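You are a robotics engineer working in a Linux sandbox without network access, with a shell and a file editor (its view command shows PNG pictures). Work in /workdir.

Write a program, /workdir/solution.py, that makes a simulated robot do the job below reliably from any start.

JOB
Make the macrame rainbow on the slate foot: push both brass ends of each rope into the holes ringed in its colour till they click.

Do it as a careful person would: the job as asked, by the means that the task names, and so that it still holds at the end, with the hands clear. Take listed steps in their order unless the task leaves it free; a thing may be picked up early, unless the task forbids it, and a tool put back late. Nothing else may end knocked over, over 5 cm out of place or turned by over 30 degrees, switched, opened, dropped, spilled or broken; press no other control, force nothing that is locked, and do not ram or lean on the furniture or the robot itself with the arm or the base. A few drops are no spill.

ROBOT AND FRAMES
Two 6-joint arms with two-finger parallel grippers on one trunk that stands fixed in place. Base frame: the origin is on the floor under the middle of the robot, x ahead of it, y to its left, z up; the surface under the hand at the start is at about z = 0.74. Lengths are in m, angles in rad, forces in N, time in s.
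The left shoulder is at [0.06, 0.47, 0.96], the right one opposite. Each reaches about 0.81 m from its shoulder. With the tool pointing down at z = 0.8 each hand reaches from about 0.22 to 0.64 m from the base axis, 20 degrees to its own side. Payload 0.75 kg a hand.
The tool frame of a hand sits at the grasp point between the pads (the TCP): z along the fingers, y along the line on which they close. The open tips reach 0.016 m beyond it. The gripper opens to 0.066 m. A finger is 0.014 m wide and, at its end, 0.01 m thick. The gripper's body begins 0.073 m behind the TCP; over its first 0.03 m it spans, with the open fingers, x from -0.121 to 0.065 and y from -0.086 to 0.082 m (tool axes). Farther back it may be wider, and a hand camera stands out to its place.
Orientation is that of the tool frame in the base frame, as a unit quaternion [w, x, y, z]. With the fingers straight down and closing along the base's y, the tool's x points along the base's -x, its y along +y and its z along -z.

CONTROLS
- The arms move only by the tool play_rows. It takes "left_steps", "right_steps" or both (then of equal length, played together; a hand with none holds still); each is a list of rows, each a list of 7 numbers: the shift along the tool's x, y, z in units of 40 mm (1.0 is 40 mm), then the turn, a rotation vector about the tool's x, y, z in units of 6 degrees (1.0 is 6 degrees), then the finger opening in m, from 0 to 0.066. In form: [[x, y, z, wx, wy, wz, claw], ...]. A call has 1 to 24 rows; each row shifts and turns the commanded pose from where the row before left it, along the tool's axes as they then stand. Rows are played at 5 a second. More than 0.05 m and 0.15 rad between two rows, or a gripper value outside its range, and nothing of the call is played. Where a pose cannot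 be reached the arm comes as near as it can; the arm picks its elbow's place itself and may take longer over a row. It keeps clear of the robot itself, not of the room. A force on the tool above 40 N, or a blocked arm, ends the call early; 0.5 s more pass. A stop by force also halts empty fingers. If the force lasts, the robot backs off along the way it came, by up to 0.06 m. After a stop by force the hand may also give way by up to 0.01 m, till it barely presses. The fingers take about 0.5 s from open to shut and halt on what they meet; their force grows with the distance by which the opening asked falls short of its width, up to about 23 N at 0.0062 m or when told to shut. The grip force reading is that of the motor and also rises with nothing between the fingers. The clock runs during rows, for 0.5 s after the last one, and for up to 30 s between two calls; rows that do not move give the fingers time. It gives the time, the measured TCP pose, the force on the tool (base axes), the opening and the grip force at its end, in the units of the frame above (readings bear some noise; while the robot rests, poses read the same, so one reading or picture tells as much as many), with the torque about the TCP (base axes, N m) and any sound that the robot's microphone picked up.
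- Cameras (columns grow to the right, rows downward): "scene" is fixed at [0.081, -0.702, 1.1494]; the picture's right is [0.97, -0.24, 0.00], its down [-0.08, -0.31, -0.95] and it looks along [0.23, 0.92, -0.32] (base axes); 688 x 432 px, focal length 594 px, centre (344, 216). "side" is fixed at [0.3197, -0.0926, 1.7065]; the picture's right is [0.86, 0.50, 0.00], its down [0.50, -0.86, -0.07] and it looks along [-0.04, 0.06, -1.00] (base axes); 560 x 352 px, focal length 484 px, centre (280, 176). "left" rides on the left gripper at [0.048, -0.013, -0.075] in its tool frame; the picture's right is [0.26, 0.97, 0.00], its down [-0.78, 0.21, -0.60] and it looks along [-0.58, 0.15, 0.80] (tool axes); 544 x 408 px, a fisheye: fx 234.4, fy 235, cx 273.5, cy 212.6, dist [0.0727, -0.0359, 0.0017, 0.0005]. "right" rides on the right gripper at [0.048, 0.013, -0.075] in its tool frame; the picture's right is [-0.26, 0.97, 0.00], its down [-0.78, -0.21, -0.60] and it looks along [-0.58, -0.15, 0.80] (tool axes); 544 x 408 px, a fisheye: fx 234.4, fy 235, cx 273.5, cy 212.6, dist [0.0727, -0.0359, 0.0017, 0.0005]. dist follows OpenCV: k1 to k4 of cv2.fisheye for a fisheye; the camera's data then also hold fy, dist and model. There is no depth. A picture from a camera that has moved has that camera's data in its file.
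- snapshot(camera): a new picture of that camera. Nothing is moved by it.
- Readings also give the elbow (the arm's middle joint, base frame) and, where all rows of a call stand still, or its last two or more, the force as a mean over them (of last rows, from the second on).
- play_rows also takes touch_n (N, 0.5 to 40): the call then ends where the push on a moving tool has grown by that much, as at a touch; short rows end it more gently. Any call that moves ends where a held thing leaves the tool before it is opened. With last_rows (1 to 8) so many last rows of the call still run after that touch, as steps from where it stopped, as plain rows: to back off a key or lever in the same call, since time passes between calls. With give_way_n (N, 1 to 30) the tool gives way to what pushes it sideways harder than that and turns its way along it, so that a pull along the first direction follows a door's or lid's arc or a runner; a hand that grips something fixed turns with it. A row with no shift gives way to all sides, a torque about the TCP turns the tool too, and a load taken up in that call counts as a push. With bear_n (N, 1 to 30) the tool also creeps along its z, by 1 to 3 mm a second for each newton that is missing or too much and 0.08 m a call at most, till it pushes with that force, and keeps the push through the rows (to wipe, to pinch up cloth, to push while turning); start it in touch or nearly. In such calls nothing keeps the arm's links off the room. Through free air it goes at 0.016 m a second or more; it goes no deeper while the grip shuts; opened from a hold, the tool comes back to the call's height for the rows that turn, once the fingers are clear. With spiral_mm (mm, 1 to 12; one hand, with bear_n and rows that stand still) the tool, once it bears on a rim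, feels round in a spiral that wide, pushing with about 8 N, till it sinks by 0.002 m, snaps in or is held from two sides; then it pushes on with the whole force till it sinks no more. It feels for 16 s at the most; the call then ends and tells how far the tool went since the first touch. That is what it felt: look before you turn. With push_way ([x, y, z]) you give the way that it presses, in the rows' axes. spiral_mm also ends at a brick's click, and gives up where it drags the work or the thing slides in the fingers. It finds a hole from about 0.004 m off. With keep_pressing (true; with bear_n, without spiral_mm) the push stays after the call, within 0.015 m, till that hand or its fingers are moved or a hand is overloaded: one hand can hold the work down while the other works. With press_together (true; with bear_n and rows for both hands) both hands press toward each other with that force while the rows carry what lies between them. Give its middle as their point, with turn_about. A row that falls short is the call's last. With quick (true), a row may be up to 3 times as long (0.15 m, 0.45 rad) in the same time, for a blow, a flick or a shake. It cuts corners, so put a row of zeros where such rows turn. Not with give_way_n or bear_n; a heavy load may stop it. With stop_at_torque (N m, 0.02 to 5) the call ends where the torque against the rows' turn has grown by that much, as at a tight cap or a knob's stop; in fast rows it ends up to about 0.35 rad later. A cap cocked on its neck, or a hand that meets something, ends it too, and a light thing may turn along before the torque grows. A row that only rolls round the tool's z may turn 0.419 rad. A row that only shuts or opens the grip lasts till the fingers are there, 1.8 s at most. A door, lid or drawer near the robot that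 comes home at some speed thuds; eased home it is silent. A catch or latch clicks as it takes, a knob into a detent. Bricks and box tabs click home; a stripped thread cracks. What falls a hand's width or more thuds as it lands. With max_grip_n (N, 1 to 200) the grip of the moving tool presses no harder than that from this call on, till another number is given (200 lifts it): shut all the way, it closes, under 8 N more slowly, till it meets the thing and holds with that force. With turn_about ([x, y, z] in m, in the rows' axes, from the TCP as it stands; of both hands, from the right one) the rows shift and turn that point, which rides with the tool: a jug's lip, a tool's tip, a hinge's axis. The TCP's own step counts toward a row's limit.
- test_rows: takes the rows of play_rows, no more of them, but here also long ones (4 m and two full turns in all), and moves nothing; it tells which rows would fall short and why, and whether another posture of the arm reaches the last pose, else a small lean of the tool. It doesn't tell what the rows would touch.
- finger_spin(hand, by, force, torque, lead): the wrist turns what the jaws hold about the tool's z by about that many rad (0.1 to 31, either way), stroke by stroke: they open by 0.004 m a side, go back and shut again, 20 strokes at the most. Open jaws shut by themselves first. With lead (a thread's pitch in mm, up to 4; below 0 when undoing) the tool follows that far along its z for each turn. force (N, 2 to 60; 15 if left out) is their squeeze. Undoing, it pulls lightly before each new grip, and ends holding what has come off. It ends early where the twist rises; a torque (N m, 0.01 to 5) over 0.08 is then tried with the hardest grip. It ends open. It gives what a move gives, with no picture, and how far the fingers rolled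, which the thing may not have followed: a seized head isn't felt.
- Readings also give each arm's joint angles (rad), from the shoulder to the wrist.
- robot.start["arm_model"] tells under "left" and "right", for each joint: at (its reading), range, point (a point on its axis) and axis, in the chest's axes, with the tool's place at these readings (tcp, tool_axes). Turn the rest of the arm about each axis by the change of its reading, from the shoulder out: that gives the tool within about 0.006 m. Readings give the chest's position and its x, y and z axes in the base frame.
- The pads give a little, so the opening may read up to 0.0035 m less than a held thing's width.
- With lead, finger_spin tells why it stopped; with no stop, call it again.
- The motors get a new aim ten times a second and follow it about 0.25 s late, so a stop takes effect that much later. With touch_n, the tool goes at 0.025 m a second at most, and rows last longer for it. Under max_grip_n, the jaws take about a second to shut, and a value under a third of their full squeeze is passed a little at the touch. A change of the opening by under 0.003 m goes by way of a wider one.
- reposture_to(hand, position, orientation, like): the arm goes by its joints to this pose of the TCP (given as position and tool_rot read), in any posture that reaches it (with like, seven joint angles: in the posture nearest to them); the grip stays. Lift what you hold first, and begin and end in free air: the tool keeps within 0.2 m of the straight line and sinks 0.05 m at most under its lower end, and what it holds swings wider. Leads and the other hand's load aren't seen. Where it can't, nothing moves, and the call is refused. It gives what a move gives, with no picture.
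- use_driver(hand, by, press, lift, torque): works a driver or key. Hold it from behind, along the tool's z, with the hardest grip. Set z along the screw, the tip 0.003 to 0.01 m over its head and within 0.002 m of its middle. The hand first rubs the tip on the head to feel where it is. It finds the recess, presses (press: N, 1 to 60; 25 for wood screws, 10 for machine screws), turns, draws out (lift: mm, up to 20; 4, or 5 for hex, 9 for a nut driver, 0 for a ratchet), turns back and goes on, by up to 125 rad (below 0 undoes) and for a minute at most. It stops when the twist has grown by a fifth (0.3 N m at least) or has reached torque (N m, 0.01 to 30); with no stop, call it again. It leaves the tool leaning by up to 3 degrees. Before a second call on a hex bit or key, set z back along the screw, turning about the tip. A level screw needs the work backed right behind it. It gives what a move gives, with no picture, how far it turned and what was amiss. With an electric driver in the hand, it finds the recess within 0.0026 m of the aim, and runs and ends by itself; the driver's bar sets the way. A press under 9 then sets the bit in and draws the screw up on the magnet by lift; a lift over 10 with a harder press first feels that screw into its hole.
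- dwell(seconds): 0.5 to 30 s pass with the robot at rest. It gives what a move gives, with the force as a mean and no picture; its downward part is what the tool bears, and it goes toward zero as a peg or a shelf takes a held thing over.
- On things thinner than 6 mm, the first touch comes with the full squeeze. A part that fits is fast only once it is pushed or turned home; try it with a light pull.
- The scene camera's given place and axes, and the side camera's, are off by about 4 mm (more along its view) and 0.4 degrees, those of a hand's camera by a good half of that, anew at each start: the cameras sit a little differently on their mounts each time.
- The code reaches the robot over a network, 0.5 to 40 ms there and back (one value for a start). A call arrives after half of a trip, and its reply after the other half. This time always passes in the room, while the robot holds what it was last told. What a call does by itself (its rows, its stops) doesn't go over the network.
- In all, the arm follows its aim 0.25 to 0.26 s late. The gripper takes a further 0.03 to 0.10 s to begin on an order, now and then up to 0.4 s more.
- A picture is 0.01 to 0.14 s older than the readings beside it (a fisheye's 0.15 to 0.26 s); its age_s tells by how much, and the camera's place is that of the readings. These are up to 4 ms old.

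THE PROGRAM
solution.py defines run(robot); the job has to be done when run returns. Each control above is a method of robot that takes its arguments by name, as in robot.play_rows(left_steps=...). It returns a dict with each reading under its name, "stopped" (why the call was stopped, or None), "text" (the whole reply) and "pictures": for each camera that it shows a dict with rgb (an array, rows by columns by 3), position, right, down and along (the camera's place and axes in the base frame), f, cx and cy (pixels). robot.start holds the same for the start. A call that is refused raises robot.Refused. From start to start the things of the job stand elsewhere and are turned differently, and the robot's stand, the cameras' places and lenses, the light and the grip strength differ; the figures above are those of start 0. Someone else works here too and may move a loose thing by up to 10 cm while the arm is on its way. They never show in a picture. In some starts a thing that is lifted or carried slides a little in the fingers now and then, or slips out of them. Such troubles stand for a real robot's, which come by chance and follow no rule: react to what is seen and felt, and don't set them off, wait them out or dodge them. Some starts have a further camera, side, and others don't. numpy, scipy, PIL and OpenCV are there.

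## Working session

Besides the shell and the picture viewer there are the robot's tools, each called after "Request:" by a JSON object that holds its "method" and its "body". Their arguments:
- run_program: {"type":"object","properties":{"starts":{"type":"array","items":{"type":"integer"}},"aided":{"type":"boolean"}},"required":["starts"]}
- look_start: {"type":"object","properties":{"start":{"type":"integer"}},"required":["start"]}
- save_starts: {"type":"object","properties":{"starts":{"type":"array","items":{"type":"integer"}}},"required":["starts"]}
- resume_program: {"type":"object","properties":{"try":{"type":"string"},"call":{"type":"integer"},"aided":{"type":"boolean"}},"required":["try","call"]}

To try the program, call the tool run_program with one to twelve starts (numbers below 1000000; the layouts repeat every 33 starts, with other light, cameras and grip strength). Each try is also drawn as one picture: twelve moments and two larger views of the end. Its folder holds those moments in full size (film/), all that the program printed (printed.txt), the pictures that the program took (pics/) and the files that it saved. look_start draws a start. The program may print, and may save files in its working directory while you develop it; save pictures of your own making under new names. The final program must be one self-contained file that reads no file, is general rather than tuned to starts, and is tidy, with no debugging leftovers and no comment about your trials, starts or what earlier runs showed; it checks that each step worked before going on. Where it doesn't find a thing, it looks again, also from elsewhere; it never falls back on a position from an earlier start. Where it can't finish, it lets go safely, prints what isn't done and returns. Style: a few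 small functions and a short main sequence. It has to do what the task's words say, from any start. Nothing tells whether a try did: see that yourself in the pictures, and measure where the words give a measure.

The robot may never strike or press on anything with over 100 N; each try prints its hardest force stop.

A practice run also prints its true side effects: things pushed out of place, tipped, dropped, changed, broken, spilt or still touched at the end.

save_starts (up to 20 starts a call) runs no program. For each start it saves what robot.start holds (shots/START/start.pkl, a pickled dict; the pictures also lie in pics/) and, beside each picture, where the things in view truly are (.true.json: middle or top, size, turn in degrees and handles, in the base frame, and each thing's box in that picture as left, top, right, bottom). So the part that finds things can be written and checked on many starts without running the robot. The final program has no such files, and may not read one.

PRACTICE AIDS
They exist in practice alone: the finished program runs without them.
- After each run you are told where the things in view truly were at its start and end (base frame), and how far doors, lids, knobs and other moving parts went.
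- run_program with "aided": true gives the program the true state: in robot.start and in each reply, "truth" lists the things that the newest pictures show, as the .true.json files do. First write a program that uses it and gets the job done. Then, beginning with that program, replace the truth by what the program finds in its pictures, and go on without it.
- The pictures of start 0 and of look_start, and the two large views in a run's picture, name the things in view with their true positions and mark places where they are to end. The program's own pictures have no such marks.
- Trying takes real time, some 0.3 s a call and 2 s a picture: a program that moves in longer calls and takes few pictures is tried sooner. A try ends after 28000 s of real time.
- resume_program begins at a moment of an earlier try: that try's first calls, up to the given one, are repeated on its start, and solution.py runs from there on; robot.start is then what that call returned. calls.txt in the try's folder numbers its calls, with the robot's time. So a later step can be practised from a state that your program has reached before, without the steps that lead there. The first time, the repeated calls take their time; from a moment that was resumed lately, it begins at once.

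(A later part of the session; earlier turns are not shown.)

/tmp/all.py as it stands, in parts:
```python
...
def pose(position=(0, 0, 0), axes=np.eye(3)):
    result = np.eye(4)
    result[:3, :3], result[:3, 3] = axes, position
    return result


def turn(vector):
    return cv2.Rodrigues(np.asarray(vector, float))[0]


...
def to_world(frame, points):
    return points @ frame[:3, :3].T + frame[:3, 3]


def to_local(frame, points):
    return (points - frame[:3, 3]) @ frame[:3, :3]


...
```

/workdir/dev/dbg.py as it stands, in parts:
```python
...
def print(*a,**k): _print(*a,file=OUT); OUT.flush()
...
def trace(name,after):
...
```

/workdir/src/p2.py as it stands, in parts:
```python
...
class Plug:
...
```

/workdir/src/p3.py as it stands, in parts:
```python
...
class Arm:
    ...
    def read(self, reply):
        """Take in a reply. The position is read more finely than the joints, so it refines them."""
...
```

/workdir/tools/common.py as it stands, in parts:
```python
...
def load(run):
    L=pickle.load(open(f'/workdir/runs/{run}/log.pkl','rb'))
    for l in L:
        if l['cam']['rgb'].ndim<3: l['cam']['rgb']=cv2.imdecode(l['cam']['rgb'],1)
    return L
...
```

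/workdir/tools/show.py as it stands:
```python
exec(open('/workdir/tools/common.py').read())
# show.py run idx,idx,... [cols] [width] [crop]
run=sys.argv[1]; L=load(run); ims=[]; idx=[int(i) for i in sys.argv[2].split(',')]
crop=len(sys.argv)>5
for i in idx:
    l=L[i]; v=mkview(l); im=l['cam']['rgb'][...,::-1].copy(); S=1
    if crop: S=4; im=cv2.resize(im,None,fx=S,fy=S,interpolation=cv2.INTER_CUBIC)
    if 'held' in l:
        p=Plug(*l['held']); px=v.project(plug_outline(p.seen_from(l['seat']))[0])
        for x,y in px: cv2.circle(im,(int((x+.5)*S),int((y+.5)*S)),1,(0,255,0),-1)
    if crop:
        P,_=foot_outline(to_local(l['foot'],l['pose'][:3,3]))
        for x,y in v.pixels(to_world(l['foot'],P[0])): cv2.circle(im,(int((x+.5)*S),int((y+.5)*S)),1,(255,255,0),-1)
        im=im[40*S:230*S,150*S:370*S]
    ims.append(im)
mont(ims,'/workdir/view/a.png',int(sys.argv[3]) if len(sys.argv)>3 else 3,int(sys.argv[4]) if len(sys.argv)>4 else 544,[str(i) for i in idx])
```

```bash
cd /workdir; python tools/show.py 032_start5 107,108,109,110,111,112,113,120,121 3 544; python - <<'E'
exec(open('/workdir/tools/common.py').read())
L=load('032_start5')
for k in (106,107,108,110,112,121):
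    print(k,L[k]['fn'][-2:])
    for t in L[k]['truth']:
        if 'blue rope brass' in t['name'] or 'slate' in t['name']: print('   ',{a:b for a,b in t.items() if a in('name','centre','tilt','yaw','size')})
L=load('032_start33')
for k in range(len(L)):
    z=[(t['centre'][2],t['tilt']) for t in L[k]['truth'] if 'red rope brass' in t['name'] and t['centre'][0]>0.515]
    if z and k>36 and k%3==0: print(k,z,end='; ')
E
echo; grep -v "glide\|settle" runs/032_start33/trace.txt | sed -n '/v37\]/,/v48\]/p' | cut -c1-200
```

```text
106 ['g', 'check_hold']
    {'name': 'blue rope brass end', 'centre': [0.483, -0.171, 0.8], 'size': [0.015, 0.015, 0.04], 'yaw': -10.0, 'tilt': 2}
    {'name': 'blue rope brass end', 'centre': [0.452, -0.134, 0.788], 'size': [0.015, 0.015, 0.04], 'yaw': -6.0, 'tilt': 22}
    {'name': 'slate rainbow foot', 'centre': [0.487, -0.135, 0.756], 'size': [0.26, 0.075, 0.032], 'yaw': -97.0, 'tilt': 0}
107 ['g', 'check_hold']
    {'name': 'blue rope brass end', 'centre': [0.483, -0.171, 0.794], 'size': [0.015, 0.015, 0.04], 'yaw': -10.0, 'tilt': 1}
    {'name': 'blue rope brass end', 'centre': [0.452, -0.133, 0.785], 'size': [0.015, 0.015, 0.04], 'yaw': -9.0, 'tilt': 26}
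    {'name': 'slate rainbow foot', 'centre': [0.487, -0.135, 0.756], 'size': [0.26, 0.075, 0.032], 'yaw': -97.0, 'tilt': 0}
108 ['views_of', 'view_of']
    {'name': 'blue rope brass end', 'centre': [0.482, -0.169, 0.786], 'size': [0.015, 0.015, 0.04], 'yaw': -3.0, 'tilt': 4}
    {'name': 'blue rope brass end', 'centre': [0.45, -0.128, 0.78], 'size': [0.015, 0.015, 0.04], 'yaw': 0.0, 'tilt': 22}
    {'name': 'slate rainbow foot', 'centre': [0.487, -0.135, 0.756], 'size': [0.26, 0.075, 0.032], 'yaw': -97.0, 'tilt': 0}
110 ['g', 'press_again']
    {'name': 'blue rope brass end', 'centre': [0.482, -0.169, 0.786], 'size': [0.015, 0.015, 0.04], 'yaw': -3.0, 'tilt': 4}
    {'name': 'blue rope brass end', 'centre': [0.45, -0.128, 0.78], 'size': [0.015, 0.015, 0.04], 'yaw': 0.0, 'tilt': 22}
    {'name': 'slate rainbow foot', 'centre': [0.487, -0.135, 0.756], 'size': [0.26, 0.075, 0.032], 'yaw': -97.0, 'tilt': 0}
112 ['views_of', 'view_of']
    {'name': 'blue rope brass end', 'centre': [0.48, -0.171, 0.786], 'size': [0.015, 0.015, 0.04], 'yaw': 20.0, 'tilt': 4}
    {'name': 'blue rope brass end', 'centre': [0.448, -0.126, 0.779], 'size': [0.015, 0.015, 0.04], 'yaw': 21.0, 'tilt': 7}
    {'name': 'slate rainbow foot', 'centre': [0.486, -0.135, 0.756], 'size': [0.26, 0.075, 0.032], 'yaw': -98.0, 'tilt': 0}
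121 ['views_of', 'view_of']
    {'name': 'blue rope brass end', 'centre': [0.482, -0.169, 0.786], 'size': [0.015, 0.015, 0.04], 'yaw': 16.0, 'tilt': 7}
    {'name': 'blue rope brass end', 'centre': [0.492, -0.1, 0.778], 'size': [0.015, 0.015, 0.04], 'yaw': 11.0, 'tilt': 1}
    {'name': 'slate rainbow foot', 'centre': [0.487, -0.135, 0.756], 'size': [0.26, 0.075, 0.032], 'yaw': -98.0, 'tilt': 0}
42 [(0.797, 6)]; 45 [(0.783, 2)]; 48 [(0.781, 2)]; 51 [(0.781, 2)]; 54 [(0.781, 2)]; 57 [(0.781, 2)]; 60 [(0.781, 2)]; 63 [(0.781, 2)]; 66 [(0.781, 2)]; 69 [(0.781, 2)]; 72 [(0.781, 2)]; 75 [(0.781, 2)]; 78 [(0.781, 2)]; 81 [(0.781, 2)]; 84 [(0.781, 2)]; 87 [(0.781, 1)]; 90 [(0.781, 1)]; 93 [(0.781, 1)]; 96 [(0.781, 1)]; 99 [(0.781, 1)]; 102 [(0.781, 1)]; 105 [(0.781, 1)]; 108 [(0.781, 1)]; 111 [(0.781, 2)]; 
[151 174s v37] refine_plug moved [-0.9  1.4 -0.6] score 0.91 close 0.96 (0.1s)
[153 177s v38] sidestep 0.8 score 0.98 (0.0s)
[158 182s v39] check_hold c [ 3.7  0.5 12. ] ang 60.5 yaw 0.7 fit 0.73 tip [-180.8 -134.6  -21.9] rings 0 F [-2. -2. -0.] w 0.0144 (1.7s)
[158 182s v39] pick_up held [ 3.7  0.5 12. ] ang 60 fit 0.73 w 0.0144 (14.9s)
[160 185s v40] check_hold c [ 3.8  0.5 11.8] ang 60.1 yaw 0.7 fit 0.88 tip [-181.3 -134.1   16.9] rings 4 F [ 5.  3. -5.] w 0.0144 (1.1s)
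[160 185s v40] curl -2.55 (0.1s)
[171 195s v41] check_hold c [ 3.6  0.5 11.9] ang 56.6 yaw -0.1 fit 0.71 tip [-139.9   93.8   21.2] rings 66 F [ -3. -10.   4.] w 0.0144 (1.8s)
[173 200s v41] carry_first heading 16 side 1 (23.6s)
[174 200s v42] check_hold c [ 3.7  0.5 11.8] ang 60.6 yaw 0.4 fit 0.82 tip [-3.2 90.1  5.8] rings 50 F [ -6. -10.   3.] w 0.0144 (1.3s)
[182 210s v43] check_hold c [ 3.9  0.5 10.9] ang 59.8 yaw 0.1 fit 0.71 tip [-0.6 91.3  2.9] rings 33 F [2. 2. 1.] w 0.0144 (1.3s)
[186 217s v43] enter_hole probe -1.0 depth 3.9 tip [ 0.2 92.8 -3.9] (32.3s)
   [187] bear F [-6.4, -7.2, 20.9] z 0.7963
   [188] bear F [6.3, 9.6, 20.1] z 0.7896
   [189] bear F [6.9, 11.8, 22.1] z 0.7874
   [190] bear F [14.8, 18.2, 24.2] z 0.7909
   [191] bear F [8.7, 14.8, 21.7] z 0.7899
[191 243s v43] press False depth 22.1 (54.6s)
red rope: the pin did not go home
[196 251s v43] recover opening 0.066 (0.0s)
   [211] bear F [-6.4, -7.7, 19.6] z 0.7898
   [212] bear F [5.8, 9.3, 21.3] z 0.7904
   [213] bear F [1.9, 8.8, 25.8] z 0.7877
   [214] bear F [9.0, 9.5, 24.1] z 0.7894
   [215] bear F [10.2, 17.7, 23.6] z 0.7878
[215 292s v46] press False depth 22.0 (49.3s)
[223 302s v46] press_again OK (76.7s)
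[223 302s v46] inspect {'red': {1}, 'yellow': set(), 'blue': set()} (81.3s)
[233 311s v49] loose_ends red 0.88@[453. -20. 759.][-0.7  0.3 -0.7] (1.1s)
[233 311s v49] plan_grasp cost 0.77 at [453. -20. 759.] (foot [-52.  45. -13.]) ax [-0.67  0.33 -0.67] z [ 0.29  0.08 -0.95] op 0.029 y0.0 wrist 1 (0.5s)
[236 315s v50] refine_plug moved [-0. -0. -0.] score 0.94 close 0.92 (0.0s)
[239 319s v51] sidestep -0.5 score 0.95 (0.0s)
[245 326s v52] check_hold c [ 1.8 -0.1 12.2] ang 56.1 yaw 0.2 fit 0.59 tip [-70.4  52.1 -32.1] rings 6 F [2. 2. 1.] w 0.0146 (1.4s)
[245 326s v52] pick_up held [ 1.8 -0.1 12.2] ang 56 fit 0.59 w 0.0146 (22.1s)
[251 332s v52] carry_second heading 0 (9.7s)
[252 332s v53] check_hold c [ 1.7  0.3 11.1] ang 58.2 yaw -0.1 fit 0.68 tip [ -4.8 -87.4  22.8] rings 72 F [ 4.  7. -5.] w 0.0146 (1.0s)
[260 343s v54] check_hold c [ 1.5  0.  11.9] ang 57.8 yaw 0.0 fit 0.64 tip [ -0.3 -92.5   3.4] rings 67 F [-1. -1.  2.] w 0.0146 (0.9s)
[264 349s v54] enter_hole probe -1.0 depth 4.3 tip [  0.4 -92.   -4.3] (26.0s)
   [265] bear F [-1.8, -2.3, 21.1] z 0.7851
   [265 354.7 play_rows] {'heard': 'snap'}
[265 355s v54] press True depth 20.3 (10.8s)
[273 366s v54] push_home OK (47.6s)
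[279 370s v56] inspect {'red': {1, -1}, 'yellow': set(), 'blue': set()} (3.9s)
[299 386s v62] loose_ends yellow 0.83@[ 332. -233.  752.][ 0.2  0.9 -0.3] 0.76@[ 360. -244.  747.][ 0.3  1.  -0. ] (1.9s)
[299 386s v62] plan_grasp cost 0.20 at [ 332. -233.  752.] (foot [-118. -190.  -20.]) ax [ 0.22  0.92 -0.31] z [ 0.44  0.1  -0.89] op 0.021 y-3.5 wrist -1 (0.8s)
[303 393s v63] refine_plug moved [-0.1 -0.4  0.2] score 0.90 close 0.91 (0.1s)
[305 396s v64] sidestep 1.5 score 0.82 (0.0s)
[311 403s v65] check_hold c [ 4.1  0.3 12.6] ang 63.9 yaw -0.4 fit 0.55 tip [-115.3 -164.9  -25.8] rings 0 F [0. 1. 2.] w 0.0149 (1.8s)
[311 403s v65] pick_up held [ 4.1  0.3 12.6] ang 64 fit 0.55 w 0.0149 (13.2s)
   [312 405.3 play_rows] {'stopped': 'stopped in row 7 (right hand): the held thing left the tool; the commanded pose is now the measured one', 'stopped in row 7 (right hand)': 'the held thing left th
yellow rope: the arm fell short: stopped in row 7 (right hand): the held thing left the tool; the commanded pose is now the measured one
[318 414s v65] recover opening 0.066 (6.9s)
[342 436s v71] loose_ends yellow 0.79@[ 338. -236.  751.][ 0.3  0.9 -0.3] 0.76@[ 360. -244.  748.][ 0.2  1.  -0. ] (2.1s)
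[342 436s v71] plan_grasp cost 0.57 at [ 338. -236.  751.] (foot [-110. -191.  -21.]) ax [ 0.33  0.9  -0.28] z [-0.09  0.25 -0.96] op 0.021 y3.5 wrist 1 (0.9s)
[349 446s v72] refine_plug moved [ 0.4  0.2 -0.3] score 0.81 close 0.78 (0.1s)
[352 450s v73] sidestep 0.8 score 0.85 (0.0s)
[363 464s v74] check_hold c [ 4.7 -0.1 12.8] ang 63.7 yaw 0.1 fit 0.47 tip [-108.9 -164.4  -28.5] rings 0 F [-2. -2.  0.] w 0.0147 (1.3s)
[363 464s v74] pick_up held [ 4.7 -0.1 12.8] ang 64 fit 0.47 w 0.0147 (22.5s)
[365 466s v75] check_hold c [ 4.9  0.5 12.2] ang 63.1 yaw 0.1 fit 0.68 tip [-109.2 -163.9   10.4] rings 0 F [-0.  0. -4.] w 0.0147 (0.9s)
[365 466s v75] curl 3.45 (0.1s)
[377 478s v76] check_hold c [5.6 0.6 9.9] ang 60.6 yaw 0.0 fit 0.58 tip [-115.4  -63.7   20.6] rings 53 F [-1. -6.  4.] w 0.0147 (1.2s)
[379 482s v76] carry_first heading -0 side -1 (16.8s)
[380 482s v77] check_hold c [ 5.3  0.  11.9] ang 66.1 yaw 0.6 fit 0.68 tip [ -5.7 -61.2   3.8] rings 60 F [-6. -5.  3.] w 0.0147 (1.1s)
[385 488s v78] check_hold c [ 5.4  0.1 11.2] ang 65.7 yaw 0.4 fit 0.79 tip [ -1.3 -63.9   3.2] rings 34 F [-1.  1. -4.] w 0.0147 (1.4s)
[389 495s v78] enter_hole probe -1.0 depth 4.9 tip [  0.2 -63.5  -4.9] (22.3s)
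   [390] bear F [-2.8, -1.4, 20.6] z 0.7919
   [390 500.7 play_rows] {'heard': 'snap'}
[390 501s v78] press True depth 16.3 (10.7s)
[398 511s v78] push_home OK (50.4s)
[414 529s v81] loose_ends yellow 0.91@[458. -92. 787.][-0.6  0.  -0.8] (1.1s)
[414 529s v81] plan_grasp cost 1.21 at [458. -92. 787.] (foot [-29. -22.  15.]) ax [-0.64  0.02 -0.77] z [ 0.37 -0.08 -0.92] op 0.021 y-3.5 wrist 1 (0.9s)
[417 534s v82] refine_plug moved [ 0.1 -0.   0.1] score 0.95 close 0.91 (0.0s)
[421 539s v83] sidestep 0.2 score 0.95 (0.0s)
[426 544s v84] check_hold c [ 5.3  0.2 13.1] ang 53.8 yaw -0.3 fit 0.50 tip [-43.9 -20.5  -8.7] rings 40 F [ 2.  1. -0.] w 0.0143 (1.8s)
[426 544s v84] pick_up held [ 5.3  0.2 13.1] ang 54 fit 0.50 w 0.0143 (20.8s)
[431 549s v84] carry_second heading 4 (7.8s)
[432 549s v85] check_hold c [ 5.4  0.6 10.6] ang 58.3 yaw -0.3 fit 0.73 tip [-7.8 63.8 18.3] rings 97 F [ -6. -10.   1.] w 0.0143 (1.0s)
[435 553s v86] check_hold c [ 5.4  0.5 10.4] ang 60.7 yaw 0.2 fit 0.61 tip [-2.4 64.6  2.7] rings 62 F [-2. -2.  1.] w 0.0143 (1.0s)
[439 559s v86] enter_hole probe -1.0 depth 3.9 tip [ 0.1 64.7 -3.9] (15.7s)
   [440] bear F [-0.9, -0.3, 18.4] z 0.7940
   [440 564.2 play_rows] {'heard': 'snap'}
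[440 564s v86] press True depth 18.4 (9.0s)
[448 575s v86] push_home OK (36.1s)
[454 580s v88] inspect {'red': {1, -1}, 'yellow': {1, -1}, 'blue': set()} (4.5s)
[472 594s v94] loose_ends blue 0.83@[335.  24. 750.][ 0.2  1.  -0.1] 0.82@[374.  16. 749.][ 0.2  1.  -0. ] (2.3s)
[472 594s v94] plan_grasp cost 0.17 at [374.  16. 749.] (foot [-136.   61.  -23.]) ax [ 0.21  0.98 -0.04] z [ 0.12  0.42 -0.9 ] op 0.029 y0.0 wrist 1 (1.3s)
[479 604s v95] refine_plug moved [ 0.   0.  -0.1] score 0.87 close 0.87 (0.1s)
[485 613s v96] sidestep 0.0 score 0.84 (0.0s)
[494 624s v97] check_hold c [ 3.2 -0.1 14.1] ang 64.2 yaw 0.2 fit 0.58 tip [-139.8   87.4  -23.5] rings 0 F [-1. -1.  0.] w 0.0147 (1.0s)
[494 624s v97] pick_up held [ 3.2 -0.1 14.1] ang 64 fit 0.58 w 0.0147 (16.7s)
[496 626s v98] check_hold c [ 3.3  0.3 13.7] ang 66.1 yaw -0.1 fit 0.74 tip [-139.1   86.    12.8] rings 49 F [ 5.  5. -5.] w 0.0147 (1.0s)
[496 626s v98] curl -3.30 (0.1s)
[508 637s v99] check_hold c [ 4.1  0.2 13.2] ang 67.1 yaw 0.0 fit 0.79 tip [-86.6  36.6  20.2] rings 61 F [-2. -7.  2.] w 0.0147 (0.9s)
[510 641s v99] carry_first heading 0 side 1 (18.1s)
[511 641s v100] check_hold c [ 4.4  0.2 13.3] ang 67.8 yaw 0.4 fit 0.80 tip [-0.5 34.8  6.5] rings 45 F [-4. -8.  3.] w 0.0147 (1.1s)
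[519 652s v101] check_hold c [ 4.4  0.2 13.2] ang 67.6 yaw 0.3 fit 0.80 tip [-1.3 36.4  3.4] rings 44 F [0. 3. 0.] w 0.0147 (1.1s)
[523 658s v101] enter_hole probe -1.0 depth 4.0 tip [-0.4 36.5 -4. ] (38.3s)
   [524] bear F [-1.4, 1.6, 17.9] z 0.7910
   [524 663.8 play_rows] {'heard': 'snap'}
[524 664s v101] press True depth 20.0 (10.7s)
[532 675s v101] push_home OK (62.4s)
[551 696s v105] loose_ends blue 0.91@[455. -80. 788.][-0.3  0.1 -1. ] (1.3s)
[551 696s v105] plan_grasp cost 0.42 at [455. -80. 788.] (foot [-35. -12.  16.]) ax [-0.3   0.06 -0.95] z [ 0.7   0.01 -0.72] op 0.029 y0.0 wrist 1 (1.1s)
[554 700s v106] refine_plug moved [-0. -0. -0.] score 0.94 close 0.90 (0.0s)
[559 707s v107] sidestep -0.2 score 0.93 (0.0s)
[564 713s v108] check_hold c [ 4.4 -0.  12. ] ang 65.6 yaw -0.3 fit 0.44 tip [-45.6  -9.8  -9.9] rings 76 F [-1. -1.  1.] w 0.0145 (1.0s)
[564 713s v108] pick_up held [ 4.4 -0.  12. ] ang 66 fit 0.44 w 0.0145 (13.2s)
[568 717s v108] carry_second heading 0 (5.9s)
[569 717s v109] check_hold c [ 3.6  0.4 10.9] ang 65.7 yaw 0.2 fit 0.83 tip [ -3.  -31.8  18.5] rings 69 F [-0. -2.  2.] w 0.0145 (0.9s)
[577 727s v110] check_hold c [ 3.4  0.1 12. ] ang 67.0 yaw 0.4 fit 0.68 tip [ -0.9 -36.6   2.3] rings 35 F [-4. -5.  2.] w 0.0144 (1.0s)
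[581 734s v110] enter_hole probe -1.0 depth 6.0 tip [ -0.8 -35.6  -6. ] (25.9s)
   [582] bear F [-3.9, -1.1, 18.7] z 0.7840
   [582 739.3 play_rows] {'heard': 'snap'}
[582 739s v110] press True depth 22.9 (8.6s)
[590 750s v110] push_home OK (45.3s)
[596 754s v112] inspect {'red': {1, -1}, 'yellow': {1, -1}, 'blue': {1, -1}} (3.4s)
RSS 322
SEATED {'red': {1, -1}, 'yellow': {1, -1}, 'blue': {1, -1}}
```

View /workdir/view/a.png

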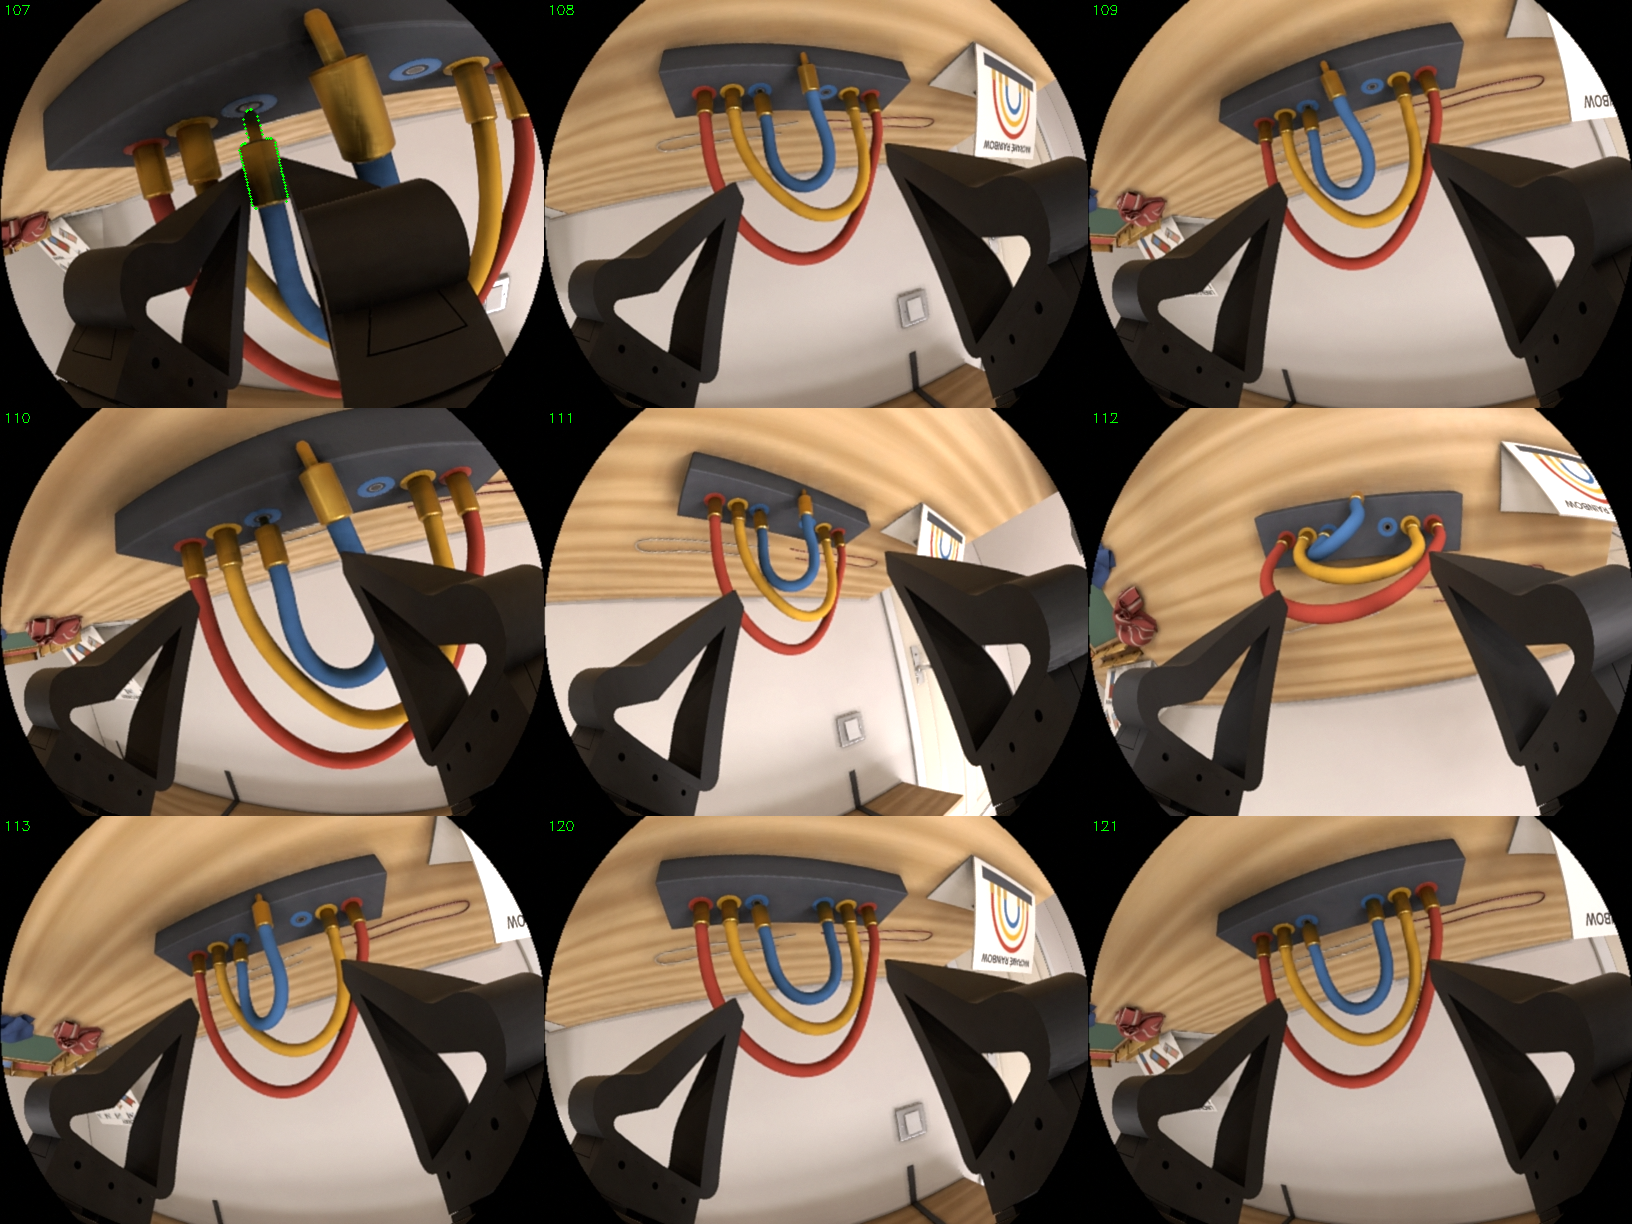

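```bash
cd /workdir; cat > /tmp/p.py <<'E'
exec(open('/workdir/tools/common.py').read())
import re
rows=[]
for run in sys.argv[1:]:
    try: L=pickle.load(open(f'/workdir/runs/{run}/log.pkl','rb'))
    except Exception: continue
    bears=[]
    for line in open(f'/workdir/runs/{run}/trace.txt'):
        if m:=re.search(r'loose_ends (\w+)',line): colour=m[1]
        if m:=re.search(r'carry_(\w+) heading (\S+)',line): kind,head=m[1],m[2]
        if m:=re.search(r'check_hold c \[(.*?)\] ang (\S+) yaw (\S+) fit (\S+)',line): hold=m.groups()
        if m:=re.search(r'glide miss .* F \[(.*?)\]',line): F=m[1]
        if m:=re.search(r'v(\d+)\] enter_hole probe (\S+) depth (\S+) tip \[(.*?)\]',line): ent=m.groups(); Fe=F; bears=[]
        if m:=re.search(r'bear F \[(.*?)\] z (\S+)',line): bears.append(m[1])
        if m:=re.search(r'v(\d+)\] press (\w+) depth (\S+)',line):
            k=int(m[1]); l=L[k]
            if 'held' not in l: print(run,k,'   again',m[2],len(bears)); bears=[]; continue
            p=Plug(*l['held']); c=to_world(l['tool'],p.centre+0.007*p.axis)
            T=[t for t in l['truth'] if 'brass' in t['name']]; ft=[t for t in l['truth'] if 'slate' in t['name']]
            t=min(T,key=lambda t:np.linalg.norm(np.array(t['centre'])-c)) if T else None
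            off=''
            if t and ft:
                Ft=pose(np.array(ft[0]['centre'])+[0,0,0.016],turn(Z*np.radians((ft[0]['yaw']+180)%180-90))); off=(to_local(Ft,np.array(t['centre']))*1000).round()
            ax=(l['tool'][:3,:3]@p.axis)@l['foot'][:3,:3]
            print('%-12s %3d %-6s %-6s h%4s n%d %-5s d%5s | in %4s tip %-18s Fe %-14s | tilt %s est %s true %s | c %s ang %s yaw %s fit %s| F1 %s'%(run,k,colour,kind,head,len(bears),m[2],m[3],ent[2],ent[3],Fe,t and t['tilt'],np.degrees(ax[:2]).round(),off,*hold,bears[0])); bears=[]
E
python /tmp/p.py $(cd runs; ls -d 030_* 031_* 032_*) > /tmp/press.txt; wc -l /tmp/press.txt; grep -c " n1 " /tmp/press.txt; grep -v " n1 " /tmp/press.txt; echo; grep " n1 " /tmp/press.txt | tail -30
```

```text
198 /tmp/press.txt
159
030_start13   72 blue   first  h  -0 n3 True  d 23.1 | in  5.8 tip   0.3 -36.1  -5.8  Fe -4. -6.  6.    | tilt 4 est [-1. -0.] true [ -1. -36.  22.] | c  2.7  0.3 14.7 ang 58.7 yaw -0.2 fit 0.61| F1 -3.2, -8.1, 22.7
030_start14   33 red    first  h   0 n2 True  d 18.3 | in  6.2 tip -0.7 92.1 -6.2     Fe -4. -4.  6.    | tilt 1 est [0. 0.] true [ 0. 92. 22.] | c  4.7  0.3 11.3 ang 61.9 yaw 0.3 fit 0.64| F1 -4.9, -6.7, 20.9
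030_start21   15 red    first  h   0 n5 False d 22.5 | in  4.1 tip  0.6 91.8 -4.1     Fe -4. -7.  6.    | tilt 1 est [-1.  0.] true [-1. 91. 23.] | c  1.9 -0.1 19.3 ang 63.1 yaw 0.0 fit 0.79| F1 -1.7, 0.0, 18.7
030_start4    25 red    first  h  -0 n3 True  d 17.5 | in  5.3 tip  0.  92.2 -5.3     Fe  -6. -10.   5. | tilt 1 est [1. 0.] true [-1. 92. 22.] | c  3.8  0.2 13.9 ang 62.0 yaw 0.0 fit 0.58| F1 -4.6, -8.7, 22.2
030_start9    15 red    first  h  -0 n2 True  d 18.4 | in  5.1 tip -1.1 92.4 -5.1     Fe -4. -3.  6.    | tilt 1 est [ 1. -0.] true [ 0. 92. 22.] | c  3.8  0.3 10.9 ang 61.6 yaw 0.2 fit 0.73| F1 -5.0, -5.1, 21.7
030_start9    52 yellow first  h   0 n2 True  d 18.5 | in  3.7 tip  0.5 64.4 -3.7     Fe -3. -4.  7.    | tilt 0 est [ 1. -0.] true [-1. 64. 23.] | c 4.5 0.3 9.9 ang 64.7 yaw -0.0 fit 0.74| F1 -2.8, -5.8, 19.7
030_start9    76 blue   first  h  -0 n2 True  d 18.0 | in  6.0 tip  -0.3 -36.4  -6.   Fe -4. -5.  5.    | tilt 2 est [-0.  0.] true [  1. -36.  23.] | c  1.8  0.2 11.5 ang 62.6 yaw 0.5 fit 0.65| F1 -3.1, -3.1, 20.8
030_start9    84 blue   second h   0 n3 True  d 22.9 | in  6.3 tip -0.5 35.8 -6.3     Fe -5. -6.  5.    | tilt 2 est [0. 0.] true [ 0. 35. 22.] | c 4.6 0.4 8.7 ang 65.1 yaw 0.1 fit 0.74| F1 -2.3, -2.9, 20.2
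031_start0    43 red    first  h  16 n2 True  d 18.1 | in  4.3 tip -0.3 92.2 -4.3     Fe -0. -2.  4.    | tilt 2 est [ 0. -0.] true [-0. 93. 24.] | c  4.5  0.4 11.6 ang 62.6 yaw 0.2 fit 0.71| F1 -8.2, -9.2, 22.1
031_start10   79 yellow first  h   0 n2 True  d 16.3 | in  6.4 tip -1.1 63.9 -6.4     Fe -4. -7.  7.    | tilt 0 est [-0. -0.] true [ 1. 64. 22.] | c  5.9  0.5 11.7 ang 63.0 yaw 0.4 fit 0.67| F1 -2.5, -0.8, 20.9
031_start10   87 yellow second h   0 n2 True  d 16.1 | in  6.4 tip  -0.4 -63.6  -6.4  Fe -4. -4.  6.    | tilt 1 est [ 1. -0.] true [ -1. -65.  22.] | c  8.7  0.2 12.6 ang 62.1 yaw -0.5 fit 0.59| F1 -2.0, -2.5, 21.8
031_start14   26 red    first  h   0 n2 True  d 21.4 | in  5.6 tip  -0.1 -91.5  -5.6  Fe -5. -2.  6.    | tilt 2 est [-0.  0.] true [ -1. -92.  21.] | c  3.1  0.2 11.9 ang 61.8 yaw 0.0 fit 0.64| F1 -4.7, -1.7, 19.9
031_start14   36 red    second h   0 n2 True  d 20.2 | in  7.0 tip  0.1 92.1 -7.      Fe -2. -6.  5.    | tilt 3 est [-1.  0.] true [ 1. 92. 24.] | c  2.1  0.1 11.3 ang 67.9 yaw 0.1 fit 0.70| F1 -2.6, -5.8, 20.5
031_start14   61 yellow second h   0 n5 False d 18.3 | in  6.4 tip  -0.  -64.   -6.4  Fe -4. -3.  6.    | tilt 1 est [0. 0.] true [ -0. -65.  23.] | c  5.4  0.6 10.8 ang 70.2 yaw -0.1 fit 0.79| F1 -5.2, -5.5, 22.5
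031_start14 64    again True 1
031_start21   32 red    second h   0 n3 True  d 21.6 | in  7.3 tip  -0.8 -92.   -7.3  Fe -8. -5.  7.    | tilt 2 est [ 0. -0.] true [  1. -91.  23.] | c 4.8 0.4 8.6 ang 64.2 yaw -0.1 fit 0.65| F1 -4.1, -5.2, 22.5
031_start44  114 blue   second h   0 n3 True  d 18.0 | in  6.2 tip -0.3 36.5 -6.2     Fe -11. -10.   8. | tilt 1 est [ 2. -0.] true [ 1. 35. 22.] | c  6.5  0.5 10.3 ang 63.3 yaw -0.2 fit 0.64| F1 -5.3, -6.0, 20.2
031_start48   92 red    second h   0 n2 True  d 18.9 | in  5.8 tip -0.3 91.8 -5.8     Fe -0. -1.  4.    | tilt 3 est [-1. -0.] true [-0. 92. 22.] | c  4.5  0.4 15.2 ang 65.4 yaw 0.6 fit 0.65| F1 -4.4, -5.7, 22.2
031_start52   78 yellow second h  -8 n3 True  d 14.8 | in  6.2 tip  -0.8 -63.7  -6.2  Fe -7. -2.  8.    | tilt 4 est [-1.  0.] true [  1. -64.  22.] | c  7.5  0.6 10.2 ang 58.4 yaw 0.0 fit 0.59| F1 -3.9, -4.0, 20.5
031_start53   19 red    first  h   0 n3 True  d 15.2 | in  4.3 tip -0.  92.5 -4.3     Fe 1. 1. 4.       | tilt 1 est [0. 0.] true [ 1. 93. 23.] | c  5.7  0.5 11.  ang 60.5 yaw 0.0 fit 0.74| F1 -1.9, -1.5, 18.0
031_start53   77 blue   second h   4 n2 True  d 14.7 | in  6.6 tip -1.1 35.5 -6.6     Fe  7.  6. -6.    | tilt 3 est [-2.  0.] true [ 0. 36. 22.] | c  3.4  0.1 10.5 ang 67.2 yaw 0.2 fit 0.62| F1 -4.8, -4.4, 21.0
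032_start10   22 red    first  h   0 n3 True  d 16.8 | in  3.7 tip -0.6 92.5 -3.7     Fe -4. -8.  6.    | tilt 3 est [-2. -0.] true [ 0. 92. 22.] | c  5.2  0.3 11.8 ang 63.8 yaw -0.1 fit 0.62| F1 -3.1, -1.2, 20.9
032_start10   72 yellow second h   0 n2 True  d 20.0 | in  4.5 tip  -0.4 -63.6  -4.5  Fe -4. -3.  8.    | tilt 2 est [-3. -0.] true [  0. -64.  23.] | c  4.1  0.6 10.7 ang 72.5 yaw 0.0 fit 0.74| F1 -4.0, -2.6, 22.1
032_start15   39 red    second h   0 n2 True  d 21.6 | in  4.1 tip  0.3 91.9 -4.1     Fe  2.  6. -1.    | tilt 1 est [-1. -0.] true [-2. 92. 22.] | c  2.9 -0.  12.2 ang 70.1 yaw -0.0 fit 0.73| F1 -1.6, -1.1, 17.2
032_start15  108 blue   first  h   0 n2 True  d 24.9 | in  3.5 tip  0.8 36.2 -3.5     Fe -4. -6.  6.    | tilt 4 est [-1.  0.] true [ 0. 36. 22.] | c  5.   0.5 14.7 ang 61.0 yaw -0.0 fit 0.59| F1 -3.3, -4.4, 20.8
032_start17  121 blue   first  h  -4 n2 True  d 14.2 | in  3.7 tip   0.5 -35.8  -3.7  Fe -1. -6.  7.    | tilt 1 est [-0.  0.] true [ -1. -36.  22.] | c  4.6 -0.1 13.4 ang 57.6 yaw -0.1 fit 0.74| F1 -2.6, -6.2, 21.1
032_start3    17 red    first  h   0 n3 True  d 14.7 | in  6.6 tip  -0.8 -91.9  -6.6  Fe -6. -5.  6.    | tilt 2 est [-1. -0.] true [  2. -92.  22.] | c 4.8 0.3 9.8 ang 63.9 yaw -0.2 fit 0.73| F1 -3.7, -5.3, 21.3
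032_start3    80 blue   first  h   0 n2 True  d 14.9 | in  5.4 tip  -0.6 -35.8  -5.4  Fe -2. -3.  5.    | tilt 3 est [ 0. -0.] true [  1. -36.  22.] | c  5.6  0.5 12.2 ang 61.5 yaw 0.8 fit 0.83| F1 -4.3, -6.0, 21.1
032_start3    89 blue   second h   4 n3 True  d 15.0 | in  4.0 tip  0.1 36.7 -4.      Fe -6. -8.  8.    | tilt 2 est [0. 0.] true [ 0. 36. 22.] | c 5.3 0.6 8.  ang 63.4 yaw -0.4 fit 0.76| F1 -2.3, -4.8, 21.2
032_start33   43 red    first  h  16 n5 False d 22.1 | in  3.9 tip  0.2 92.8 -3.9     Fe -11. -13.   6. | tilt 1 est [ 1. -0.] true [ 1. 92. 22.] | c  3.9  0.5 10.9 ang 59.8 yaw 0.1 fit 0.71| F1 -6.4, -7.2, 20.9
032_start33 46    again False 5
032_start37   99 blue   second h   0 n2 True  d 23.8 | in  5.6 tip  -0.5 -35.5  -5.6  Fe -6. -6.  6.    | tilt 4 est [-1. -0.] true [  2. -35.  26.] | c  4.   0.3 14.5 ang 75.9 yaw 0.1 fit 0.83| F1 -1.3, -1.5, 21.0
032_start43   70 yellow second h   0 n2 True  d 23.5 | in  3.0 tip   0.9 -62.6  -3.   Fe -0.  3.  8.    | tilt 3 est [1. 0.] true [  3. -65.  21.] | c 12.7  0.7 15.9 ang 57.6 yaw -0.3 fit 0.82| F1 -2.2, -0.9, 20.6
032_start5   107 blue   first  h  -4 n4 False d 22.2 | in  4.9 tip  -0.6 -35.5  -4.9  Fe -1. -4.  6.    | tilt 1 est [0. 0.] true [  0. -36.  22.] | c  4.   0.2 12.1 ang 61.0 yaw -0.0 fit 0.55| F1 0.4, -2.9, 19.9
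032_start5 110    again False 5
032_start6    84 blue   first  h   0 n3 True  d 15.5 | in  5.3 tip  -0.2 -35.9  -5.3  Fe -6. -5.  7.    | tilt 5 est [-1.  0.] true [  1. -36.  22.] | c  6.9  0.7 10.7 ang 59.4 yaw 0.1 fit 0.67| F1 -3.9, -4.5, 21.0
032_start6    93 blue   second h   0 n3 True  d 21.1 | in  6.5 tip -0.2 35.7 -6.5     Fe -3. -4.  7.    | tilt 6 est [-1.  0.] true [ 1. 35. 24.] | c  4.1  0.6 13.  ang 71.9 yaw 0.1 fit 0.64| F1 -3.5, -5.3, 21.8
032_start8    16 red    first  h   0 n2 True  d 21.3 | in  6.3 tip -0.9 92.1 -6.3     Fe  -6. -10.   6. | tilt 2 est [ 1. -1.] true [ 2. 91. 21.] | c  3.5  0.4 12.7 ang 60.1 yaw -0.3 fit 0.70| F1 -4.3, -3.6, 21.2
032_start8    52 yellow second h   0 n2 True  d 15.5 | in  5.4 tip  -0.9 -63.6  -5.4  Fe -4. -2.  6.    | tilt 2 est [ 0. -0.] true [ -0. -64.  22.] | c  4.3  0.5 10.9 ang 60.4 yaw -0.3 fit 0.65| F1 -4.0, -2.9, 20.7

032_start33  110 blue   second h   0 n1 True  d 22.9 | in  6.0 tip  -0.8 -35.6  -6.   Fe -4. -4.  6.    | tilt 2 est [-2.  0.] true [  1. -37.  22.] | c  3.4  0.1 12.  ang 67.0 yaw 0.4 fit 0.68| F1 -3.9, -1.1, 18.7
032_start37   22 red    first  h  -0 n1 True  d 14.0 | in  4.1 tip  1.1 91.9 -4.1     Fe -2. -8.  6.    | tilt 1 est [-2.  0.] true [ 0. 91. 22.] | c  3.3  0.1 14.7 ang 63.7 yaw 0.4 fit 0.74| F1 -3.4, -8.9, 22.2
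032_start37   33 red    second h   0 n1 True  d 14.1 | in  4.4 tip   0.8 -92.6  -4.4  Fe  0. -3.  5.    | tilt 1 est [ 2. -0.] true [ -3. -92.  22.] | c  1.1 -0.1 13.8 ang 63.1 yaw 0.6 fit 0.71| F1 -4.1, -7.0, 21.7
032_start37   62 yellow first  h   0 n1 True  d 14.2 | in  5.8 tip  0.2 63.9 -5.8     Fe 3. 3. 3.       | tilt 1 est [-2. -0.] true [-2. 64. 23.] | c  2.4 -0.1 13.2 ang 63.6 yaw 0.6 fit 0.70| F1 -2.3, -0.7, 21.0
032_start37   70 yellow second h   0 n1 True  d 14.2 | in  4.7 tip   1.9 -64.4  -4.7  Fe 4. 3. 6.       | tilt 1 est [-1.  0.] true [ -2. -63.  23.] | c  1.9 -0.1 11.4 ang 65.8 yaw 0.3 fit 0.70| F1 -3.3, -3.9, 20.5
032_start37   87 blue   first  h   0 n1 True  d 13.7 | in  5.2 tip -0.3 36.  -5.2     Fe 2. 3. 3.       | tilt 2 est [1. 0.] true [-1. 36. 22.] | c  4.7  0.5 12.1 ang 61.2 yaw -0.0 fit 0.77| F1 -3.7, -7.5, 21.7
032_start39   28 red    first  h   0 n1 True  d 13.6 | in  5.0 tip -0.2 91.9 -5.      Fe -1. -1.  6.    | tilt 0 est [0. 0.] true [-2. 92. 23.] | c  4.   0.1 13.  ang 61.5 yaw 0.5 fit 0.62| F1 -4.6, -4.7, 24.8
032_start39   36 red    second h   0 n1 True  d 14.2 | in  3.4 tip   0.7 -92.   -3.4  Fe 4. 0. 5.       | tilt 1 est [-1.  0.] true [ -3. -92.  23.] | c  2.1 -0.1 11.9 ang 64.5 yaw 0.0 fit 0.65| F1 -3.9, -2.9, 22.8
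032_start39   55 yellow first  h  -4 n1 True  d 14.4 | in  5.2 tip  -0.1 -63.8  -5.2  Fe -2. -1.  5.    | tilt 2 est [ 0. -0.] true [ -2. -63.  23.] | c  2.1 -0.  11.6 ang 65.6 yaw 0.2 fit 0.59| F1 -0.8, -1.8, 22.1
032_start39   65 yellow second h   0 n1 True  d 14.0 | in  4.4 tip -0.1 63.8 -4.4     Fe -2. -5.  8.    | tilt 1 est [ 0. -0.] true [-1. 63. 22.] | c  1.8  0.2 10.3 ang 64.4 yaw 0.3 fit 0.59| F1 -2.8, -5.1, 21.1
032_start39   82 blue   first  h  -0 n1 True  d 14.2 | in  5.2 tip  -0.1 -36.2  -5.2  Fe -4. -2.  5.    | tilt 1 est [-1.  0.] true [ -1. -36.  22.] | c  2.1  0.  12.1 ang 64.9 yaw 0.6 fit 0.64| F1 -3.8, -4.4, 21.8
032_start39   91 blue   second h   0 n1 True  d 14.8 | in  4.3 tip -0.2 35.8 -4.3     Fe  2. -1.  6.    | tilt 0 est [ 2. -0.] true [-1. 36. 22.] | c  3.8  0.  11.2 ang 65.2 yaw -0.1 fit 0.65| F1 -1.9, -3.5, 20.6
032_start43   22 red    first  h   0 n1 True  d 17.0 | in  4.3 tip  0.1 92.2 -4.3     Fe -1. -4.  6.    | tilt 2 est [-1.  0.] true [ 0. 92. 24.] | c  6.7  0.4 12.2 ang 60.7 yaw 0.2 fit 0.70| F1 -3.7, -6.8, 21.3
032_start43   31 red    second h   0 n1 True  d 17.3 | in  3.9 tip   0.3 -92.2  -3.9  Fe 2. 0. 6.       | tilt 0 est [ 1. -0.] true [ -2. -93.  22.] | c  2.5  0.  13.7 ang 66.9 yaw 0.4 fit 0.70| F1 -1.5, -3.7, 22.9
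032_start43   62 yellow first  h   0 n1 True  d 15.5 | in  4.3 tip  0.6 64.1 -4.3     Fe -3. -9.  7.    | tilt 0 est [1. 0.] true [-0. 63. 23.] | c  3.6 -0.  12.8 ang 62.6 yaw 0.4 fit 0.65| F1 -2.3, -4.1, 21.0
032_start43   86 blue   first  h   0 n1 True  d 16.0 | in  3.9 tip   0.7 -35.9  -3.9  Fe  1. -2.  7.    | tilt 2 est [-2. -0.] true [ -3. -35.  23.] | c -1.1  0.  13.1 ang 63.4 yaw 0.4 fit 0.62| F1 -1.9, -5.2, 21.5
032_start43   96 blue   second h   0 n1 True  d 14.0 | in  3.8 tip -1.2 36.1 -3.8     Fe -1. -4.  6.    | tilt 2 est [ 1. -0.] true [-3. 36. 22.] | c 4.5 0.6 9.3 ang 58.9 yaw -0.1 fit 0.59| F1 -0.3, 0.9, 21.0
032_start5    22 red    first  h   0 n1 True  d 25.4 | in  4.8 tip  0.6 92.4 -4.8     Fe 1. 2. 4.       | tilt 2 est [2. 0.] true [-1. 92. 24.] | c  5.5  0.3 12.1 ang 61.0 yaw 0.3 fit 0.76| F1 -6.2, -8.7, 22.2
032_start5    51 red    second h   0 n1 True  d 23.6 | in  5.6 tip   0.3 -91.7  -5.6  Fe  2. -0.  4.    | tilt 1 est [1. 0.] true [ -2. -93.  22.] | c  4.1  0.2 12.3 ang 55.4 yaw -0.7 fit 0.55| F1 -3.3, -1.6, 20.8
032_start5    66 yellow first  h   0 n1 True  d 25.1 | in  6.2 tip  -0.3 -63.9  -6.2  Fe 3. 0. 3.       | tilt 1 est [1. 0.] true [ -2. -63.  23.] | c  5.2 -0.  13.  ang 65.1 yaw -0.1 fit 0.67| F1 -4.5, -5.5, 23.0
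032_start5    90 yellow second h   4 n1 True  d 19.5 | in  4.9 tip  0.2 64.2 -4.9     Fe -1. -1.  6.    | tilt 1 est [-2.  0.] true [-1. 64. 22.] | c 0.8 0.1 8.4 ang 61.5 yaw -0.2 fit 0.64| F1 -4.3, -5.0, 22.6
032_start5   119 blue   second h   0 n1 True  d 23.5 | in  4.6 tip  0.2 36.3 -4.6     Fe -4. -5.  7.    | tilt 1 est [-0. -0.] true [ 0. 35. 23.] | c  3.6  0.2 11.9 ang 69.0 yaw -0.1 fit 0.73| F1 -2.5, -3.2, 20.0
032_start6    30 red    first  h   0 n1 True  d 14.0 | in  3.9 tip  0.7 91.8 -3.9     Fe -1. -4.  6.    | tilt 1 est [ 1. -0.] true [-2. 93. 23.] | c  3.5 -0.  15.3 ang 62.1 yaw 0.2 fit 0.61| F1 -3.4, -5.2, 21.1
032_start6    42 red    second h   0 n1 True  d 14.6 | in  5.8 tip   0.6 -92.   -5.8  Fe 1. 0. 5.       | tilt 2 est [1. 0.] true [ -1. -92.  23.] | c  2.1  0.3 13.9 ang 70.0 yaw 0.1 fit 0.64| F1 -6.0, -3.8, 24.5
032_start6    59 yellow first  h   0 n1 True  d 13.9 | in  4.3 tip  0.5 63.6 -4.3     Fe  1. -2.  5.    | tilt 1 est [ 0. -0.] true [-2. 64. 23.] | c  3.9  0.1 14.1 ang 65.7 yaw 0.3 fit 0.55| F1 -2.5, -4.2, 23.4
032_start6    67 yellow second h   0 n1 True  d 14.3 | in  3.6 tip   1.4 -64.6  -3.6  Fe 4. 1. 2.       | tilt 1 est [ 1. -0.] true [ -3. -64.  23.] | c  4.1  0.1 12.5 ang 62.1 yaw 0.2 fit 0.56| F1 -1.2, -2.0, 24.7
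032_start8    29 red    second h   0 n1 True  d 15.9 | in  5.4 tip   0.  -92.2  -5.4  Fe  3.  4. -2.    | tilt 1 est [1. 0.] true [  0. -90.  24.] | c  1.8 -0.1 10.6 ang 67.0 yaw -0.1 fit 0.73| F1 -5.3, -6.8, 21.1
032_start8    44 yellow first  h   0 n1 True  d 15.2 | in  4.0 tip  0.3 64.  -4.      Fe 0. 1. 4.       | tilt 0 est [0. 0.] true [-1. 65. 22.] | c  2.3 -0.2 13.3 ang 61.8 yaw 0.2 fit 0.61| F1 -2.4, -5.2, 20.7
032_start8    67 blue   first  h   0 n1 True  d 15.1 | in  4.4 tip   0.9 -36.3  -4.4  Fe -2. -6.  7.    | tilt 1 est [2. 0.] true [ -2. -35.  23.] | c  1.8 -0.3 12.7 ang 61.7 yaw 0.1 fit 0.56| F1 -2.3, -3.5, 20.4
032_start8    75 blue   second h   4 n1 True  d 16.8 | in  5.8 tip  0.2 35.6 -5.8     Fe 4. 3. 2.       | tilt 2 est [-0.  0.] true [-1. 36. 22.] | c  1.2 -0.3  9.8 ang 60.7 yaw -0.1 fit 0.67| F1 -4.0, -5.0, 20.7
```

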